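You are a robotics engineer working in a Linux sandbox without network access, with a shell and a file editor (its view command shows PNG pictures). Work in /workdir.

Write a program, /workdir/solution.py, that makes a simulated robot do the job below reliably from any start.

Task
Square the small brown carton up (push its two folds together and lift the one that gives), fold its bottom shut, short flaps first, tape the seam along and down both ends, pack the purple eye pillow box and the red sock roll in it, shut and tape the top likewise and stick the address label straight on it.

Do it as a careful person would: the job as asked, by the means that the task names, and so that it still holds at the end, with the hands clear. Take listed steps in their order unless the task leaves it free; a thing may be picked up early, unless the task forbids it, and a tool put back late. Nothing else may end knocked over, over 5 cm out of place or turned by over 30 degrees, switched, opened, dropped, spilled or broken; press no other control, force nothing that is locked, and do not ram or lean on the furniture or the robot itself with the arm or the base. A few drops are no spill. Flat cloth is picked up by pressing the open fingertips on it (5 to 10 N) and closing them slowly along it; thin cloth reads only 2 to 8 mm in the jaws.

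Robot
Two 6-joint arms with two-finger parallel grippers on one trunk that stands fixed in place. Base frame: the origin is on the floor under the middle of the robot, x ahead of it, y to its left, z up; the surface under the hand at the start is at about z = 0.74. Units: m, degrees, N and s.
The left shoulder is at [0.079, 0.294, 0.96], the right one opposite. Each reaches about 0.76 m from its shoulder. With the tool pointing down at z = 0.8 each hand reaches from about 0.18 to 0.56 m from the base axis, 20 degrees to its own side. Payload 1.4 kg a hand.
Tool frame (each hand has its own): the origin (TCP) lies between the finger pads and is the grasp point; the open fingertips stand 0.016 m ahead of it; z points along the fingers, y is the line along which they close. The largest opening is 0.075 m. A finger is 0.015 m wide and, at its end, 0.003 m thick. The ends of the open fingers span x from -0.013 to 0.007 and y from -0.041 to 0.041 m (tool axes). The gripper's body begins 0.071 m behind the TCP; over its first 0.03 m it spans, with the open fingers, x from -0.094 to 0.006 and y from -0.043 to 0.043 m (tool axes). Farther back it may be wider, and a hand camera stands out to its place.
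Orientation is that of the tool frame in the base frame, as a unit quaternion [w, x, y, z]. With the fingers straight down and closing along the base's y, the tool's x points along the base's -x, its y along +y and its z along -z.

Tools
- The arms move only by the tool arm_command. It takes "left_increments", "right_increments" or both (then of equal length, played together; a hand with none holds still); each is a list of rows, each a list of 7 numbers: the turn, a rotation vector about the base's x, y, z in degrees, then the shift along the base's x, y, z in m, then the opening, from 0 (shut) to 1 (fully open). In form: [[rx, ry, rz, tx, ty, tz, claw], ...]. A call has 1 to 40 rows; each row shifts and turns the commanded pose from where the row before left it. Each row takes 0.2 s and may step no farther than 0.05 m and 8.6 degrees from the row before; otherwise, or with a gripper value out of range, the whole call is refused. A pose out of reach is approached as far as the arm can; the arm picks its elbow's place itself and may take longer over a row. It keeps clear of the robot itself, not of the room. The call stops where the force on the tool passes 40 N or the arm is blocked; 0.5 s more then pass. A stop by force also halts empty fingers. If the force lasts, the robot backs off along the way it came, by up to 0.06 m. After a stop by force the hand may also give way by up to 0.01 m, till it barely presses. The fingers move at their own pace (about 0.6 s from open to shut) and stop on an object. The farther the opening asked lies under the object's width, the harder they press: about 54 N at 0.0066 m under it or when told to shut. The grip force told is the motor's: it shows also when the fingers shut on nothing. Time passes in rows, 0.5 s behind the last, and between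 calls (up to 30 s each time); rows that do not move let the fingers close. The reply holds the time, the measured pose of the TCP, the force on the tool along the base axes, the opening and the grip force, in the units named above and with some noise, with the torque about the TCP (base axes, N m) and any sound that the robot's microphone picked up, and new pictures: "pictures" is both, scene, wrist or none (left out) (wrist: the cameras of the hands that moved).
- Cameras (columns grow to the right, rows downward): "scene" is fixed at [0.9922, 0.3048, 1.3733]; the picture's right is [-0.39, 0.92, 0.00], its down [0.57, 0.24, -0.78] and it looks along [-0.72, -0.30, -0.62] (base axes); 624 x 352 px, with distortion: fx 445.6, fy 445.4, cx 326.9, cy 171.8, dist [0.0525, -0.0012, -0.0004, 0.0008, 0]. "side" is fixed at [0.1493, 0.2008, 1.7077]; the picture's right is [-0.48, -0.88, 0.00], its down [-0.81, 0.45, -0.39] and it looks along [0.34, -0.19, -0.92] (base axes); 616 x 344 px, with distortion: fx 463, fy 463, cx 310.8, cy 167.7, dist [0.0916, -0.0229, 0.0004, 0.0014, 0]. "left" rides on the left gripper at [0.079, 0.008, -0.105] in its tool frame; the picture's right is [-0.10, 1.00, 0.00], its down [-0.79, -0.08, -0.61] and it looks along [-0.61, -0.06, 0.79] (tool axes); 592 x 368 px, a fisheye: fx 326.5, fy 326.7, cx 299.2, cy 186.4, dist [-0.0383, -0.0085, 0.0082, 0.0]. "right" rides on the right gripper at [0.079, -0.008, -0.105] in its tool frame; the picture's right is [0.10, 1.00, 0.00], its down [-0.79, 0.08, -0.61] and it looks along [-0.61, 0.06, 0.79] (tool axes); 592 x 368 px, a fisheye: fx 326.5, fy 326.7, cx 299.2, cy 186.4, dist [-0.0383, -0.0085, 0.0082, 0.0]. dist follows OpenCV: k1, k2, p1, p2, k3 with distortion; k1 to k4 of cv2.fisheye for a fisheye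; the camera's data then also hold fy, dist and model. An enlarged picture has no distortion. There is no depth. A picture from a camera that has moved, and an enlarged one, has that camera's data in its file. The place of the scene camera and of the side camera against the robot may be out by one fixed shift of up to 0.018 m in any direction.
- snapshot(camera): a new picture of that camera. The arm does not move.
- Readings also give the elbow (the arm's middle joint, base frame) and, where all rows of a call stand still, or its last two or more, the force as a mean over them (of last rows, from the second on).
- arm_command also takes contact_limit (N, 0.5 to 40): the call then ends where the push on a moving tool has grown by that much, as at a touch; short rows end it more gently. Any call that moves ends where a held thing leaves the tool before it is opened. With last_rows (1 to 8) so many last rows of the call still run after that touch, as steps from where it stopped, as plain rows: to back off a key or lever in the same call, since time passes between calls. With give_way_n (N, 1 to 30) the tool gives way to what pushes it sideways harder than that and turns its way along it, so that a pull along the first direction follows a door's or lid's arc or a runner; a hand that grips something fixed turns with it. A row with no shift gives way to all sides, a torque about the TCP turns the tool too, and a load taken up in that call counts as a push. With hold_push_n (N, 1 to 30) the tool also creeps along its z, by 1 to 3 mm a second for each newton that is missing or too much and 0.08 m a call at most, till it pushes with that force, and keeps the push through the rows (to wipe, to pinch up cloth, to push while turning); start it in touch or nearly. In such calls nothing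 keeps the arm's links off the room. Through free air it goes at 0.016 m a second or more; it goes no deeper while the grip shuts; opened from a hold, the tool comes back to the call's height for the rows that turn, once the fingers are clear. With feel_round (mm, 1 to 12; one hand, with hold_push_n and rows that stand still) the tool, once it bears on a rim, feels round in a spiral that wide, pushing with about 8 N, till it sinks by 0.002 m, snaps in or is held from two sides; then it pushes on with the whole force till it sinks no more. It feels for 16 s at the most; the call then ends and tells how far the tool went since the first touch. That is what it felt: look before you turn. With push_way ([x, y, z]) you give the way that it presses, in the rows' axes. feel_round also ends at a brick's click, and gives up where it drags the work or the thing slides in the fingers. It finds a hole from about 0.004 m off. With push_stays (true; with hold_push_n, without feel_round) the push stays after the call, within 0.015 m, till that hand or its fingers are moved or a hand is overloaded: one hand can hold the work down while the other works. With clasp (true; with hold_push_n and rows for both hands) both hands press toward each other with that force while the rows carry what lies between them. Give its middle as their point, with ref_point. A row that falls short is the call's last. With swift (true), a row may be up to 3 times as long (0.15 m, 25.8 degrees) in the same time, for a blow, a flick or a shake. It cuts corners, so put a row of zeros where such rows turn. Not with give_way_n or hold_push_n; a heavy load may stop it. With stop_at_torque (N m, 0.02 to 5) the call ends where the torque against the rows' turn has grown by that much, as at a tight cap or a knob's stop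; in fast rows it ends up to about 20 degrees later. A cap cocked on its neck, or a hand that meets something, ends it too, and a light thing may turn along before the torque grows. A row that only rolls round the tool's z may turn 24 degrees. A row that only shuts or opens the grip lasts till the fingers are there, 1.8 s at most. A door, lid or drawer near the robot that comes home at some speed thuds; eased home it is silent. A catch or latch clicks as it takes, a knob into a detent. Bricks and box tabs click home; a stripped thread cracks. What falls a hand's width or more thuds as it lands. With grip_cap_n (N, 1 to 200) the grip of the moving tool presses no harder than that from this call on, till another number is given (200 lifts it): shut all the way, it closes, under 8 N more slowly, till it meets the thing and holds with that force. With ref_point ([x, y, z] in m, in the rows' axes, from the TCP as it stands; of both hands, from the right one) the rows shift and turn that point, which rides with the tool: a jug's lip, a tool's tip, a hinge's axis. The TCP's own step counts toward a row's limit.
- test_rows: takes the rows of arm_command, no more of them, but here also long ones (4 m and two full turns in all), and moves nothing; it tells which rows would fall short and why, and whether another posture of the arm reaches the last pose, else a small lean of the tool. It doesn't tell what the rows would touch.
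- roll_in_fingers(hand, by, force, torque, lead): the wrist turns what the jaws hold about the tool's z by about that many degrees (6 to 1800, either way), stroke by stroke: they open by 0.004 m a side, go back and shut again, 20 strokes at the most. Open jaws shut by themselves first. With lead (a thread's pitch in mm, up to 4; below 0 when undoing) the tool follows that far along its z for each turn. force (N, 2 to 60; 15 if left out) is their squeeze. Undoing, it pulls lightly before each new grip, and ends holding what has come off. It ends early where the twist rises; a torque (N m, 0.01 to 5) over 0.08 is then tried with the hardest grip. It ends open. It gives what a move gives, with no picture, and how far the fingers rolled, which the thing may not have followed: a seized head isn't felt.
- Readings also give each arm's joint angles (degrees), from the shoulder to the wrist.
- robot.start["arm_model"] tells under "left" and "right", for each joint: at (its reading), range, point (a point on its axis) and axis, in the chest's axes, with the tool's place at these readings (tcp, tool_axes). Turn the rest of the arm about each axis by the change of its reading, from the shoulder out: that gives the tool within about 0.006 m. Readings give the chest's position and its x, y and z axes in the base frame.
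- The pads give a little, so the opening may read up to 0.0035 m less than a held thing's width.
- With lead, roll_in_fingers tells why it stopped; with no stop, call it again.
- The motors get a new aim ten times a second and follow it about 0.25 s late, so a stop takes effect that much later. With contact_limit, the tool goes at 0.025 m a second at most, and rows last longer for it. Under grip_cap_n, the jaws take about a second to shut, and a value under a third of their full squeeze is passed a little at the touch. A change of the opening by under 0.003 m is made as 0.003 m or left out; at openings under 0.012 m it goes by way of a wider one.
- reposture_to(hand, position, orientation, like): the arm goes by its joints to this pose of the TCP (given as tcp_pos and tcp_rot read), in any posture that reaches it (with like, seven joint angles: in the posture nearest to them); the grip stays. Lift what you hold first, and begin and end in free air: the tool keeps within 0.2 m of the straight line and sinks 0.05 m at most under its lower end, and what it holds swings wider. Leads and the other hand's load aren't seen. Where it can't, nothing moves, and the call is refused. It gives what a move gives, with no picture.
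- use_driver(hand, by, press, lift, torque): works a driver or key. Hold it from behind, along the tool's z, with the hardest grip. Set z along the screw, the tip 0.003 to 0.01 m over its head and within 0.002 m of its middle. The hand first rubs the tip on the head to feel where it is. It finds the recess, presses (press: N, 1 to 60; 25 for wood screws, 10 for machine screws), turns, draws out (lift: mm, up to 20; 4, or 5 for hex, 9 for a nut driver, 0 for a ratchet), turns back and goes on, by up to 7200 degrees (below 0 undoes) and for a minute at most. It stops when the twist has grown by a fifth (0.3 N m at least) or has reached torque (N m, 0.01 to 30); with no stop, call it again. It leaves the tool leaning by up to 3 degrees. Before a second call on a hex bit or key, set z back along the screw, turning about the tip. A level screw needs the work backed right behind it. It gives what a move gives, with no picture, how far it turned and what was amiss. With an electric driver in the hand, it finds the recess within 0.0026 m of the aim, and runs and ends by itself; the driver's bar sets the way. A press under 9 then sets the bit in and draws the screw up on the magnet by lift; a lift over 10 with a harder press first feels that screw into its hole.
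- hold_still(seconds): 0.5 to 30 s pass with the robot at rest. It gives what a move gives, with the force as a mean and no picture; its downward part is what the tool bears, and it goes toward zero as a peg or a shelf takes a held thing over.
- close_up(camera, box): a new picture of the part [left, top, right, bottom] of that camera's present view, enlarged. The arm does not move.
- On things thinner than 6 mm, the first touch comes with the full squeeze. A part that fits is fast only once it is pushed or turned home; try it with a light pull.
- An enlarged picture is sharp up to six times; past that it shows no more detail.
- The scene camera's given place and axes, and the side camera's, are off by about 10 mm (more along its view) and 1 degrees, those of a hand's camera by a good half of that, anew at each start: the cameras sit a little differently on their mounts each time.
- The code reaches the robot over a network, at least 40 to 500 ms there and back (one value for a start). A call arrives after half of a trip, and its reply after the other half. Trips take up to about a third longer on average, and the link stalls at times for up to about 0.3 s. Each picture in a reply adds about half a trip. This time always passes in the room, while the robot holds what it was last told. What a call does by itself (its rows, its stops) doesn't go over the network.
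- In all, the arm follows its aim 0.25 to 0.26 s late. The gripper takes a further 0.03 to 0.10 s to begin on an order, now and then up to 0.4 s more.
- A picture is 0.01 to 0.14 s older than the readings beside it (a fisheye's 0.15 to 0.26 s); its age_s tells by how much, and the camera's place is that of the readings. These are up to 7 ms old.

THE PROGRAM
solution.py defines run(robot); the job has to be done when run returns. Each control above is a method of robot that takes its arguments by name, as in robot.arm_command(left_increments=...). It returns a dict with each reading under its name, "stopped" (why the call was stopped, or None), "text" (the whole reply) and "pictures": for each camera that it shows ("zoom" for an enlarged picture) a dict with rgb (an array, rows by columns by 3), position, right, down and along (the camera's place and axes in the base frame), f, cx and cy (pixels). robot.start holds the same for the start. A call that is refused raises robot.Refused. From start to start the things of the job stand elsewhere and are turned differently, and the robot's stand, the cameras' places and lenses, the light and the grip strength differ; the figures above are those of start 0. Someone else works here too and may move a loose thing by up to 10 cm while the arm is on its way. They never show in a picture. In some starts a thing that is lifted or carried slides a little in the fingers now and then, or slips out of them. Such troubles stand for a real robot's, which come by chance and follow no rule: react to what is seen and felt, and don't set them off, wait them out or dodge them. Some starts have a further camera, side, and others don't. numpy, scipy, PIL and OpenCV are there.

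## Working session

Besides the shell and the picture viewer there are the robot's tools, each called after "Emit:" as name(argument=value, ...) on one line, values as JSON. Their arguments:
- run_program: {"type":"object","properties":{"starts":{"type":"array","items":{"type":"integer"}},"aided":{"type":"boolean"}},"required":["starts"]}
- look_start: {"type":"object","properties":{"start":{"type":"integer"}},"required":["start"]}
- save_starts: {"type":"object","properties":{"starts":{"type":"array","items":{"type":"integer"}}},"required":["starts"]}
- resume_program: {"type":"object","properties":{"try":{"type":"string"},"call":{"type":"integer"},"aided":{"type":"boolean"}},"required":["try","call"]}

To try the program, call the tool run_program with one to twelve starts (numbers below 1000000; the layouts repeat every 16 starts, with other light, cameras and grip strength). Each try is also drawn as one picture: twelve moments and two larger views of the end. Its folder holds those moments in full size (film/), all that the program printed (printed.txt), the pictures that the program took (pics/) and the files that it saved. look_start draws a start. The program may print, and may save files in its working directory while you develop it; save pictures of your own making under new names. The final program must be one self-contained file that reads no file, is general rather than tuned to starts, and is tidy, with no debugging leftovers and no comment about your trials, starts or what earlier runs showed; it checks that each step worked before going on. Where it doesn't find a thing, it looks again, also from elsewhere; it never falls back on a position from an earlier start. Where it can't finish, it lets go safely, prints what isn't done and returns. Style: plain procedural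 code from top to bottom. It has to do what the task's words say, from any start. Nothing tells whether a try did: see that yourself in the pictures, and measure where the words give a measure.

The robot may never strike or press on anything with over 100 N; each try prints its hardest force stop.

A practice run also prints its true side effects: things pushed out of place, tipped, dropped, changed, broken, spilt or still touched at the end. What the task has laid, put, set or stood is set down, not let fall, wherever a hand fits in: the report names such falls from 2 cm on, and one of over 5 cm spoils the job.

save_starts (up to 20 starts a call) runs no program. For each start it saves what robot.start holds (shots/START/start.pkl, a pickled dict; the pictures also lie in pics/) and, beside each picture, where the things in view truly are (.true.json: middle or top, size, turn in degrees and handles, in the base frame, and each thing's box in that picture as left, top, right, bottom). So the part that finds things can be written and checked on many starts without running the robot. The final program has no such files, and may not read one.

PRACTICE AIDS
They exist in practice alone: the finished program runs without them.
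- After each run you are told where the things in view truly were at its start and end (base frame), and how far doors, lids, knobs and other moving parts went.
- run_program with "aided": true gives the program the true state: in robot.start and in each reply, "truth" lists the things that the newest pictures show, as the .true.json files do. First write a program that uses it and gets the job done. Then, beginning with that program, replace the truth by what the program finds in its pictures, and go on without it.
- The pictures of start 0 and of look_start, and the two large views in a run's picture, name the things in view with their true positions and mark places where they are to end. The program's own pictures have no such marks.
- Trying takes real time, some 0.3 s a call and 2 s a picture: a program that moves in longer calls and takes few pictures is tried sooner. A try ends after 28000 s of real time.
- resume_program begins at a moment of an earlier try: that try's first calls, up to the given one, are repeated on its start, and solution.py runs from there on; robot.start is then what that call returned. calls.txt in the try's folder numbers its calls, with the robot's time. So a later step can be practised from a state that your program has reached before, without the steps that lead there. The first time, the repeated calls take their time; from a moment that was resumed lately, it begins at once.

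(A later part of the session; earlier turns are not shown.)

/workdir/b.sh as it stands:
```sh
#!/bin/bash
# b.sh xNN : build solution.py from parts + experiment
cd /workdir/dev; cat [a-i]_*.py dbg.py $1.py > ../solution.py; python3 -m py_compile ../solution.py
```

```bash
cd /workdir && cat dev/g_flaps.py
```

```text
# ---------------------------------------------------------------- folding flaps

def upper_end():
    return int(S["carton"]["T"][2, 2] > 0)


def crease(k):
    """The frame of an upper flap's crease: x along it, y into the carton, z up."""
    F = carton_slabs(S["carton"]["T"], S["carton"]["skew"], np.zeros(8))[4 + k][0]
    inward = F[:3, 1] * np.sign((S["carton"]["T"][:3, 3] - F[:3, 3]) @ F[:3, 1])
    return pose(np.column_stack([np.cross(inward, F[:3, 2]), inward, F[:3, 2]]), apply(F, (0, 0, -FLAP / 2)))


def on_flap(angle, out, along, over):
    """A point over a flap's outer face, in its crease's frame."""
    return turn(EX, -angle) @ vec(along, -BOARD / 2 - over, out)


def flap_pair(short):
    """The upper short or long flaps, by the hand that each is nearer to."""
    pair = sorted((4 * upper_end() + int(short) + n for n in (0, 2)), key=lambda k: crease(k)[1, 3])
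    return dict(right=pair[0], left=pair[1])


def scene_with(ks, angle):
    flaps = np.array(S["carton"]["flaps"], float)
    flaps[list(ks)] = angle
    return carton_slabs(S["carton"]["T"], S["carton"]["skew"], flaps)


def shell_room(T, claw, slabs):
    """How far the hand, but for its fingers' ends, keeps from the slabs."""
    shell = hand_balls(0.075 * claw)
    shell = shell[shell[:, 2] < -0.015]
    return room(np.c_[apply(T, shell[:, :3]), shell[:, 3]], slabs)


def apart(a, b):
    return (np.linalg.norm(a[:, None, :3] - b[None, :, :3], axis=2) - a[:, None, 3] - b[None, :, 3]).min()


def best_pair(options, stages):
    """Of each hand's (rating, way), the two ways that are best together and keep the arms apart at these stages."""
    found = {hand: sorted(o, key=lambda f: -f[0])[:40] for hand, o in options.items()}
    balls = {hand: [[arm_balls(hand, joints(hand, way(s)[0])[0]) for s in stages] for _, way in found[hand]] for hand in SIGN}
    best = (-0.3, None)
    for (i, (a, left)), (j, (b, right)) in itertools.product(enumerate(found["left"]), enumerate(found["right"])):
        if min(a, b) + 0.1 * (a + b) > best[0]:
            between_arms = min(apart(p, q) for p, q in zip(balls["left"][i], balls["right"][j]))
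            best = max(best, (min(a, b, between_arms / 0.025) + 0.1 * (a + b), dict(left=left, right=right)), key=lambda o: o[0])
    print("  rated", round(best[0], 2))  # dev
    if best[1] is None:
        raise Trouble("the hands cannot reach the flaps")
    return best[1]


def short_ways(hand, k, last):
    """Ways for the open hand to fold a short flap with one finger and then squeeze it towards its wall."""
    C, ways, angles = crease(k), [], (0, 45, 90, max(last, 120))
    others = [slab for n, slab in enumerate(S["things"]["carton"]) if n in (0, 2) or n >= 4 and n % 2 == 0]
    for roll, along, lean, first, final in itertools.product((1, -1), np.arange(-0.045, 0.046, 0.015), range(-30, 31, 10), (-15, 0, 20, 40), (0, 12)):
        def way(angle, over=0.0, how=(roll, along, lean, first, final)):
            roll, along, lean, first, final = how
            p = on_flap(angle, 0.05, along, over + 0.002)
            R = turn(EX, np.interp(angle, (0, 110), (first, final))) @ turn(EY, lean) @ aim(-EZ, roll * EX)
            width = min(0.075, p[1] + 0.003 + over + max(0, 130 - angle) * 0.0008)
            return C @ at_tip(R, p, (0, -roll * (width / 2 + 0.0015), 0.014)), width / 0.075
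        if min(joints(hand, way(*stage)[0])[1] for stage in ((0, 0.022), (angles[-1], 0), (60, 0.02))) > 5:
            free = min(shell_room(*way(a), others) for a in angles[2:])
            if free > -0.004:
                rating = min(ease(hand, [way(a)[0] for a in angles], ("carton", "arm")), (free + 0.005) / 0.01)
                ways.append((rating - abs(first) / 300 - abs(lean) / 300 - final / 60, way))
    return ways


def long_ways(hand, k, pair, along):
    """Ways for the shut fingers to fold a long flap, touching it at this place along the seam."""
    C, ways, angles = crease(k), [], (0, 30, 60, 90)
    along *= C[:3, 0] @ seam()[:3, 0]
    scenes = [scene_with(pair.values(), a) for a in angles]
    for roll, lean, first in itertools.product(range(0, 360, 30), range(-45, 46, 15), (10, 25, 40, 55)):
        def way(angle, over=0.0, how=(roll, lean, first)):
            roll, lean, first = how
            R = turn(EX, first - angle / 90 * np.clip(first - 20, 0, 20)) @ turn(EY, lean) @ turn(EZ, roll) @ aim(-EZ, EX)
            return C @ at_tip(R, on_flap(angle, np.interp(angle, (0, 50, 90), (0.052, 0.048, 0.04)), along, over + 0.004)), 0.0
        if min(joints(hand, way(*stage)[0])[1] for stage in ((0, 0.02), (90, 0), (40, 0.02))) > 6:
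            free = min(shell_room(*way(a), scene) for a, scene in zip(angles, scenes))
            if free > 0.001:
                ways.append((min(ease(hand, [way(a)[0] for a in angles], ("carton", "arm")), free / 0.012) - abs(lean) / 200, way))
    return ways


def hold_way(along, folding):
    """A way for the right hand to come down astride its long flap, one finger on a short flap and one behind the wall."""
    F, best = seam(), (-0.3, None)
    left = np.vstack([arm_balls("left", joints("left", folding(a)[0])[0]) for a in (0, 45, 90)])
    for roll, lean, ahead in itertools.product((1, -1), (2, 6, 10, 14), (5, 0, -5)):
        def way(rise, slack=0.0, how=(roll, lean, ahead)):
            R = turn(EX, -how[1]) @ aim(-EZ, how[0] * EX) @ turn(EY, -how[2])
            inner = vec(1.22 * along, WIDTH / 2 + BOARD - 0.044 - slack, rise - 0.005)
            return F @ at_tip(R, inner, vec(0, how[0] * (0.0225 + slack), 0.016)), (0.045 + 2 * slack) / 0.075
        rating = min(ease("right", [way(rise)[0] for rise in (0, 0.098)], ("carton", "arm")),
                     apart(left, arm_balls("right", joints("right", way(0)[0])[0])) / 0.025, 0.7)
        best = max(best, (rating - lean / 100 + (ahead - 5) / 50, way), key=lambda b: b[0])
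    print("  rated hold", round(best[0], 2))  # dev
    if best[1] is None:
        raise Trouble("the right hand cannot hold the carton")
    return best[1]


def follow(ways, stages, gain=0.9, **options):
    """Leads the hands through stages of their ways, with the aims running ahead by what the soft joints trail."""
    for stage in stages:
        aims = {h: way(*np.atleast_1d(stage)) for h, way in ways.items()}
        mend(ways, gain)
        move({h: a[0] for h, a in aims.items()}, {h: a[1] for h, a in aims.items()}, step=0.008, **options)


def come_to(ways, *stage):
    for hand, way in ways.items():
        travel(hand, *way(*stage))
    settle({hand: way(*stage)[0] for hand, way in ways.items()})


def fold_short(last):
    """Folds the short flaps, each as far as last tells for its hand."""
    pair = flap_pair(True)
    S["claw"].update(left=1.0, right=1.0)
    ways = best_pair({h: short_ways(h, k, last[h]) for h, k in pair.items()}, (45, 90, 120))
    ways = {h: lambda angle, over=0.0, way=way, h=h: way(min(angle, last[h]), over) for h, way in ways.items()}
    come_to(ways, 0, 0.022)
    most = max(last.values())
    follow(ways, np.linspace(0, most, round(most / 9)))
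    follow(ways, [most], wait=15)
    relax(ways)
    for angle in (130, 105, 80):
        move({h: way(angle, 0.004)[0] for h, way in ways.items()}, {h: way(angle, 0.004)[1] for h, way in ways.items()})
    move({h: way(60, 0.02)[0] for h, way in ways.items()})
    S["carton"]["flaps"][list(pair.values())] = 90
    note_carton()
    see_carton(loose=not upper_end(), free=list(pair.values()))


def fold_long():
    """Folds one long flap while the other hand holds the carton and a short flap, then presses it while the other is folded."""
    pair, stages, flaps = flap_pair(False), list(range(0, 91, 9)) + [90], S["carton"]["flaps"]
    first, second = ("right", "left") if flaps[pair["right"]] > max(25, flaps[pair["left"]]) else ("left", "right")
    along = -0.045 if upper_end() else 0.045
    S["claw"].update(left=0.0, right=0.0)
    ways = best_pair({h: long_ways(h, k, pair, along) for h, k in pair.items()}, (45, 90))
    holding = {"right": hold_way(along, ways["left"])} if first == "left" else {}

    def press(hand, forces, wait=0):
        relax([hand])
        for force in forces:
            push(hand, -force * EZ)
            move({hand: ways[hand](90)[0]}, wait=wait)
            mend([hand], 0.5)

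    travel("left", rest_pose("left"))
    if holding:
        come_to(holding, 0.098, 0.008)
        follow(holding, [(rise, 0.008) for rise in (0.07, 0.045, 0.025, 0.012, 0.005)] + [(0, 0.004), (0, 0)])
    come_to({first: ways[first]}, 0, 0.02)
    follow({first: ways[first]}, stages)
    flaps[[*flap_pair(True).values(), pair[first]]] = 90
    note_carton()
    if holding:
        relax(holding)
        follow(holding, [(0.005, 0.008), (0.05, 0.008), (0.098, 0.008)], 0)
    come_to({second: ways[second]}, 0, 0.02)
    press(first, (8, 16, 16))
    follow({second: ways[second]}, stages)
    press(second, (10, 10), 10)
    for hand in SIGN:
        push(hand)
    move({h: way(90)[0] for h, way in ways.items()})
    relax(ways)
    move({h: way(70, 0.005)[0] for h, way in ways.items()})
    move({h: way(40, 0.02)[0] for h, way in ways.items()})
    flaps[list(pair.values())] = 90 - S["spring"]
    note_carton()
    see_carton(loose=not upper_end(), free=list(pair.values()))


def shut_end():
    """Folds the upper short flaps far enough for them to rest level, then the long ones over them."""
    short, long = list(flap_pair(True).values()), list(flap_pair(False).values())
    see_carton(loose=not upper_end(), free=long + short)
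    bring(*S["places"]["packing" if upper_end() else "bottom"], near=0.035 if upper_end() else 0.055, straight=8)
    last = float(np.clip(92 + 1.32 * S["spring"], 105, 154))
    if max(S["carton"]["flaps"][long]) < 20 and min(S["carton"]["flaps"][short]) < 88:
        fold_short(dict(left=last, right=min(last, 128) if upper_end() else last))
        if min(S["carton"]["flaps"][short]) < 65:
            raise Trouble("the short flaps do not stay down")
    fold_long()
    if min(S["carton"]["flaps"][long]) < 28:
        raise Trouble("the long flaps do not stay over the short ones")
```

```bash
cd /workdir && cat dev/b_move.py && cat dev/x50.py && cat r.sh s.sh
```

```text
# ---------------------------------------------------------------- motion
# Poses are true ones in the base frame; S["errors"] turns them into what each arm reads.

S = {}
OTHER = {"left": "right", "right": "left"}
TIP = vec(0, 0, 0.013)
STIFFNESS = vec(80, 80, 80, 10, 10, 10)
STICK = vec(0.2, 0.47, 0.38, 0.45, 0.35, 0.35)
MOST_LEAD = vec(6, 6, 6, 14, 14, 10)
TRUNK = [(pose(np.eye(3), (0.02, 0, 0.845)), vec(0.14, 0.42, 0.03)), (pose(np.eye(3), (-0.02, 0, 1.1)), vec(0.04, 0.04, 0.4))]


class Trouble(Exception):
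    pass


def begin(robot):
    S.clear()
    S.update(robot=robot, reply=robot.start, claw={h: 1.0 for h in SIGN}, load={h: None for h in SIGN}, held={h: None for h in SIGN},
             errors={h: np.zeros(18) for h in SIGN}, things={}, items={}, heard=[], brown={}, goal={}, told={}, lead={}, drag={}, push={},
             weight={h: (TIP, np.zeros(3)) for h in SIGN})
    take_stock(SIGN)


def stand(hand, errors):
    shoulder = pose(np.eye(3), (0.06, 0.3 * SIGN[hand], 0.96))
    return shoulder @ pose(rot(np.radians(errors[6:9])), errors[9:12] / 1000) @ inv(shoulder)


def true_links(hand, q, errors=None):
    errors = S["errors"][hand] if errors is None else errors
    return stand(hand, errors) @ np.array(links(hand, q + errors[:6]))


def joints(hand, T):
    """The joint readings at which the tool truly is at T, and their margin to the limits."""
    errors = S["errors"][hand]
    q = joints_for(hand, inv(stand(hand, errors)) @ T)
    return q[0] - errors[:6], min(q[1] + 8, np.min(q[0] - errors[:6] - LOW), np.min(HIGH - q[0] + errors[:6]))


def tool(hand):
    return true_links(hand, joints_for(hand, read_pose(S["reply"], hand))[0])[-1]


def at_tip(R, p, point=TIP):
    return pose(R, np.asarray(p, float) - R @ point)


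def shifted(T, d):
    return pose(T[:3, :3], T[:3, 3] + np.asarray(d, float))


def backed(T, d):
    return shifted(T, -d * T[:3, 2])


def raised(hand, T, rise):
    """The pose with the fingertips higher by rise, pitched as little as the arm's reach asks."""
    across = np.cross(EZ, T[:3, 3] - (0.06, 0.3 * SIGN[hand], 0))
    ways = [at_tip(turn(across, pitch) @ T[:3, :3], apply(T, TIP) + rise * EZ) for pitch in (0, -3, 3, -6, 6, -10, 10, -15, 15)]
    return max(ways, key=lambda W: min(joints(hand, W)[1], 6))


def between(A, B, t):
    R = rot(unrot(B[:3, :3] @ A[:3, :3].T) * t) @ A[:3, :3]
    return pose(R, A[:3, 3] + t * (B[:3, 3] - A[:3, 3]))


def gap(A, B):
    return np.linalg.norm(B[:3, 3] - A[:3, 3]), math.degrees(np.linalg.norm(unrot(B[:3, :3] @ A[:3, :3].T)))


def levers(hand, q, point):
    """For each joint, the degrees that it gives to a force at a point of the tool and to a torque."""
    frames = np.array(links(hand, q))
    axes = frames[range(6), :3, (2, 1, 1, 1, 2, 0)] * vec(-SIGN[hand], 1, 1, 1, SIGN[hand], -SIGN[hand])[:, None]
    return np.degrees(np.c_[np.cross(axes, apply(frames[6], point) - frames[:6, :3, 3]), axes] / STIFFNESS[:, None])


def strain(hand, q):
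    """How far the joints' aims must run ahead for the hand to bear its load and give its push."""
    return sum((levers(hand, q, point)[:, :3] @ force for point, force in (S["weight"][hand], S["push"][hand]) if force.any()), np.zeros(6))


def mend(hands, gain=1.0):
    """Lets the joints' aims run ahead by what the soft joints trail, leaving a push as strong as it is."""
    for h in hands:
        (point, force), goal, now = S["push"][h], S["goal"][h], tool(h)
        way = force / max(np.linalg.norm(force), 1e-9)
        trail = joints(h, shifted(goal, way * ((apply(now, point) - apply(goal, point)) @ way)))[0] - joints(h, now)[0]
        S["lead"][h] = np.clip(S["lead"][h] + gain * trail, -MOST_LEAD, MOST_LEAD)


def push(hand, force=(0, 0, 0), point=TIP):
    S["push"][hand] = (point, np.array(force, float))


def relax(hands):
    for hand in hands:
        S["lead"][hand] = np.zeros(6)
        push(hand)


def move(paths, claw=None, step=0.02, wait=0, **options):
    """Leads the hands through their lists of poses together."""
    paths = {h: (list(p) if isinstance(p, list) else [p]) for h, p in paths.items()}
    for h, c in (claw or {}).items():
        S["claw"][h] = float(np.clip(c, 0, 1))
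        paths.setdefault(h, [S["goal"][h]])
    track = {h: [S["goal"][h]] for h in paths}
    for k in range(max(len(p) for p in paths.values())):
        legs = {h: (track[h][-1], p[min(k, len(p) - 1)]) for h, p in paths.items()}
        gaps = [gap(*leg) for leg in legs.values()]
        n = max(1, math.ceil(max(max(d / step, a / min(7.5, 300 * step)) for d, a in gaps) - 1e-6))
        for h, leg in legs.items():
            track[h] += [between(*leg, (i + 1) / n) for i in range(n)]
    told = {}
    for h, poses in track.items():
        if joints(h, poses[-1])[1] < min(-2, joints(h, poses[0])[1] - 1):
            raise Trouble(f"the {h} arm does not reach")
        angles = np.array([q + strain(h, q) for q in (joints(h, T)[0] for T in poses)]) + S["lead"][h]
        fading = np.clip(1 - np.arange(len(poses)) / min(len(poses) - 1, 4), 0, 1)
        angles += fading[:, None] * (joints_for(h, S["told"][h])[0] - STICK * S["drag"][h] - angles[0])
        told[h] = [S["told"][h]]
        for last, q in zip(angles, angles[1:]):
            S["drag"][h] = np.clip(S["drag"][h] + (q - last) / 0.2, -1, 1)
            told[h].append(links(h, np.clip(q + STICK * S["drag"][h], LOW + 1, HIGH - 1))[-1])
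    stopped = play(told, wait, options)
    if stopped:
        take_stock(paths)
        raise Trouble("a move was " + stopped[:100])
    S["goal"].update({h: poses[-1] for h, poses in track.items()})
    S["told"].update({h: poses[-1] for h, poses in told.items()})


def play(told, wait, options):
    """Sends the arms' aims as rows, going on where only the card slid off a finger; returns why it stopped, or None."""
    rows, legs = {h: [] for h in told}, []
    for k, ends in enumerate(zip(*(zip(poses, poses[1:]) for poses in told.values())), 1):
        n = math.ceil(max(max(d / 0.048, a / 8.4, 0.5) for d, a in (gap(A, B) for A, B in ends)))
        legs += [k] * n
        for h, (A, B) in zip(told, ends):
            rows[h] += [(np.r_[np.degrees(unrot(B[:3, :3] @ A[:3, :3].T)), B[:3, 3] - A[:3, 3]] / n).round(7).tolist() + [S["claw"][h]]] * n
    rows, legs = {h: r + [[0.0] * 6 + [S["claw"][h]]] * wait for h, r in rows.items()}, legs + legs[-1:] * wait
    for k in range(0, len(legs), 40):
        S["reply"] = S["robot"].arm_command(**{h + "_increments": r[k:k + 40] for h, r in rows.items()}, **options)
        S["heard"] += re.findall(r"rip|snap|thud", S["reply"]["text"].partition("heard")[2])
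        stopped = S["reply"]["stopped"]
        if stopped and ("left the tool" not in stopped or any(S["held"][h] and h + " hand" in stopped for h in told)):
            return stopped
        if stopped:
            row = re.search(r"row (\d+)", stopped)
            leg = legs[min(k + (int(row[1]) if row else 40), len(legs)) - 1]
            return play({h: [read_pose(S["reply"], h)] + poses[leg:] for h, poses in told.items()}, wait, options)
    return None


def take_stock(hands):
    relax(hands)
    S["goal"].update({h: tool(h) for h in hands})
    S["drag"].update({h: np.zeros(6) for h in hands})
    S["told"].update({h: read_pose(S["reply"], h) for h in hands})


def settle(targets, tries=3, tolerance=0.002):
    """In free air, takes out what the soft joints leave between the aim and the tool."""
    for _ in range(tries):
        off = {h: T for h, T in targets.items() if max(gap(tool(h), T)[0] / tolerance, gap(tool(h), T)[1] / 1.5) > 1}
        if not off:
            break
        mend(off)
        move(off)


def hand_balls(width):
    """Balls (x, y, z, radius) that cover a hand, in its tool frame."""
    balls = [(-0.044, 0, -0.12, 0.036), (-0.044, 0, -0.165, 0.042), (0.088, 0, -0.12, 0.018),
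             (0.055, 0, -0.124, 0.012), (0.025, 0, -0.127, 0.012), (0, 0, -0.128, 0.012)]
    for s in (-1, 1):
        y = s * width / 2
        balls += [(-0.001, y + s * 0.002, 0.009, 0.006), (-0.005, y + s * 0.003, -0.006, 0.01),
                  (-0.011, y + s * 0.005, -0.025, 0.015), (-0.008, y + s * 0.01, -0.05, 0.016),
                  (-0.036, y + s * 0.01, -0.05, 0.016)]
        balls += [(x, s * max(width / 2 + 0.012, 0.029), -0.08, 0.022) for x in (-0.008, -0.044, -0.08)]
    return np.array(balls)


def arm_balls(hand, q):
    frames = true_links(hand, q)
    balls = hand_balls(0.075 * S["claw"][hand])
    if S["load"][hand] is not None:
        balls = np.vstack([balls, S["load"][hand]])
    parts = [(frames[6], balls),
             (frames[3], np.array([(0, 0, 0, 0.042), (0.03, 0, 0.04, 0.035), (0.074, 0, 0.045, 0.038)])),
             (frames[2], np.array([(0, 0, 0, 0.05)] + [(x, 0, 0.06, 0.04) for x in (0.02, 0.08, 0.14, 0.2)])),
             (frames[1], np.array([(0, 0, z, 0.045) for z in (0.07, 0.135, 0.2)]))]
    return np.vstack([np.column_stack([apply(T, b[:, :3]), b[:, 3]]) for T, b in parts])


def room(balls, slabs):
    """The least distance between balls and slabs."""
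    T, half = np.array([s[0] for s in slabs]), np.array([s[1] for s in slabs])
    d = np.abs(np.einsum("sbi,sij->sbj", balls[None, :, :3] - T[:, None, :3, 3], T[:, :3, :3])) - half[:, None]
    return (np.linalg.norm(np.maximum(d, 0), axis=2) + np.minimum(d.max(2), 0) - balls[:, 3]).min()


def clearance(hand, q, skip=(), other=None):
    """How far an arm keeps from the table, the things on it, the robot's plate and the other arm."""
    balls = arm_balls(hand, q)
    slabs = list(TRUNK)
    slabs += [s for name, thing in S["things"].items() if name not in skip for s in thing]
    least = room(balls[:-3], slabs)
    if "table" not in skip:
        least = min(least, (balls[:, 2] - balls[:, 3]).min() - TABLE)
    if "arm" not in skip:
        other = arm_balls(OTHER[hand], joints(OTHER[hand], S["goal"][OTHER[hand]])[0]) if other is None else other
        apart = np.linalg.norm(balls[:, None, :3] - other[None, :, :3], axis=2) - balls[:, None, 3] - other[None, :, 3]
        least = min(least, apart.min() - 0.01)
    return least


def route(hand, T, skip=(), spare=0.025):
    """Poses that lead the hand by its joints to T, clear of everything; None where there is no way."""
    a, b = joints(hand, S["goal"][hand])[0], joints(hand, T)[0]
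    a, b = np.clip(a, LOW + 1.5, HIGH - 1.5), np.clip(b, LOW + 1.5, HIGH - 1.5)
    other = arm_balls(OTHER[hand], joints(OTHER[hand], S["goal"][OTHER[hand]])[0])
    weight = vec(1, 1, 0.9, 0.5, 0.4, 0.25)
    ends = [(q, clearance(hand, q, skip, other) - 0.002) for q in (a, b)]

    def free(q):
        need = min([spare] + [c + 0.0012 * np.linalg.norm((q - e) * weight) for e, c in ends])
        return clearance(hand, q, skip, other) >= need

    def line(p, q):
        n = max(1, math.ceil(np.linalg.norm((q - p) * weight) / 2.5))
        return [p + (q - p) * (k + 1) / n for k in range(n)]

    def open_line(p, q):
        points = line(p, q)
        return all(free(x) for k in (4, 2, 1, 3, 0) for x in points[k::5])

    way = [a, b]
    if not open_line(a, b):
        chance = np.random.default_rng(0)
        trees = [[(a, None)], [(b, None)]]
        for k in range(1500):
            side = k % 2
            centre = (a, b, (a + b) / 2 - (0, 25, 10, 0, 0, 0))[chance.integers(3)]
            q = np.clip(centre + chance.normal(size=6) * chance.uniform(3, 30) / weight ** 0.7, LOW + 5, HIGH - 5)
            q[2] = max(q[2], 35)
            near = [min(t, key=lambda node: np.linalg.norm((node[0] - q) * weight)) for t in trees]
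            if not free(q) or not open_line(near[side][0], q):
                continue
            trees[side].append((q, near[side]))
            if open_line(q, near[1 - side][0]):
                way = [q]
                while near[0]:
                    way, near[0] = [near[0][0]] + way, near[0][1]
                while near[1]:
                    way, near[1] = way + [near[1][0]], near[1][1]
                break
        else:
            return None
        for _ in range(25):
            i, j = sorted(chance.uniform(0, len(way) - 1, 2))
            p, q = (way[int(t)] + (way[int(t) + 1] - way[int(t)]) * (t % 1) for t in (i, j))
            if int(i) != int(j) and open_line(p, q):
                way = way[:int(i) + 1] + [p, q] + way[int(j) + 1:]
    points = [x for p, q in zip(way, way[1:]) for x in line(p, q)]
    poses, last = [], S["goal"][hand]
    for P, following in zip(*(lambda c: (c, c[1:]))([true_links(hand, q)[-1] for q in points])):
        d, angle = gap(last, following)
        if d > 0.04 or angle > 7.4:
            poses.append(P)
            last = P
    return poses + [T]


def travel(hand, T, claw=None, skip=(), step=0.04, exact=False):
    if claw is not None:
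        S["claw"][hand], claw = max(claw, S["claw"][hand]), {hand: claw}
    poses = route(hand, T, skip) or route(hand, T, skip, 0.008)
    if poses is None:
        raise Trouble(f"the {hand} arm finds no clear way")
    relax([hand])
    move({hand: poses}, claw, step)
    settle({hand: T}, *((3, 0.002) if exact else (1, 0.012)))


def reach(hand, T, claw=None, skip=()):
    """Travels to T; where things are near, by way of a pose over it from which the hand comes down slowly."""
    over = shifted(T, 0.05 * EZ)
    if clearance(hand, joints(hand, T)[0], ("carton", "arm")) < 0.05 and joints(hand, over)[1] > 4:
        travel(hand, over, claw, skip)
        move({hand: T}, step=0.012)
    else:
        travel(hand, T, claw, skip)
TAGS='ready clear stood shut1 tape1 turned box sock shut2 tape2 label back'.split()
RUN=None; LAST='back'; STOP=7; FROM=None
_run,_begin=run,begin
def staged(tag,step):
    def f():
        stage(tag,step)
        if tag in ('tape1','tape2','label','sock'):
            Image.fromarray(np.hstack([v['pic']['rgb'] for v in S['views']]+([S['far']] if 'tape' in tag else []))).save(f'z_{tag}.png')
    return f
def begin(robot):
    if RUN:
        load_state(robot,RUN+'/'+STATE); S['n0']=N0; S['nt']=0; S.setdefault('home',S['items']['gun'])
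        if STATE.startswith('trouble'): let_go()
    else: _begin(Seen(robot))
@guarded
def run(robot):
    first=TAGS.index(FROM) if FROM else TAGS.index(dict(long='shut1').get(STATE,STATE))+1 if RUN else 0
    STEPS[:]=[(what,staged(tag,step)) for tag,(what,step) in list(zip(TAGS,STEPS))[first:TAGS.index(LAST)+1]]
    _run(robot)
#!/bin/bash
# r.sh xNN run state : build with RUN/N0 set from the log of that run; prints the call to resume from
cd /workdir; n=$(grep "^== $3 " runs/$2/log.txt | tail -1 | awk '{print $NF}'); ./b.sh $1; echo "RUN='$2'; N0=$n; STATE='$3'" >> solution.py; echo "resume $2 $n"
#!/bin/bash
# s.sh NNN : one-line summaries + troubles of that run
cd /workdir; for d in runs/$1_start*; do echo "## ${d#runs/} L$((${d##*start} % 16)) $(grep '^== [a-z0-9]* t ' $d/log.txt | tail -1 | cut -d' ' -f2-4)"; grep -E "RETRY|Not done|CRASH|  ! " $d/log.txt | grep -v "heard: snap$" | cut -c1-${W:-150} | head -${N:-8}; done
```

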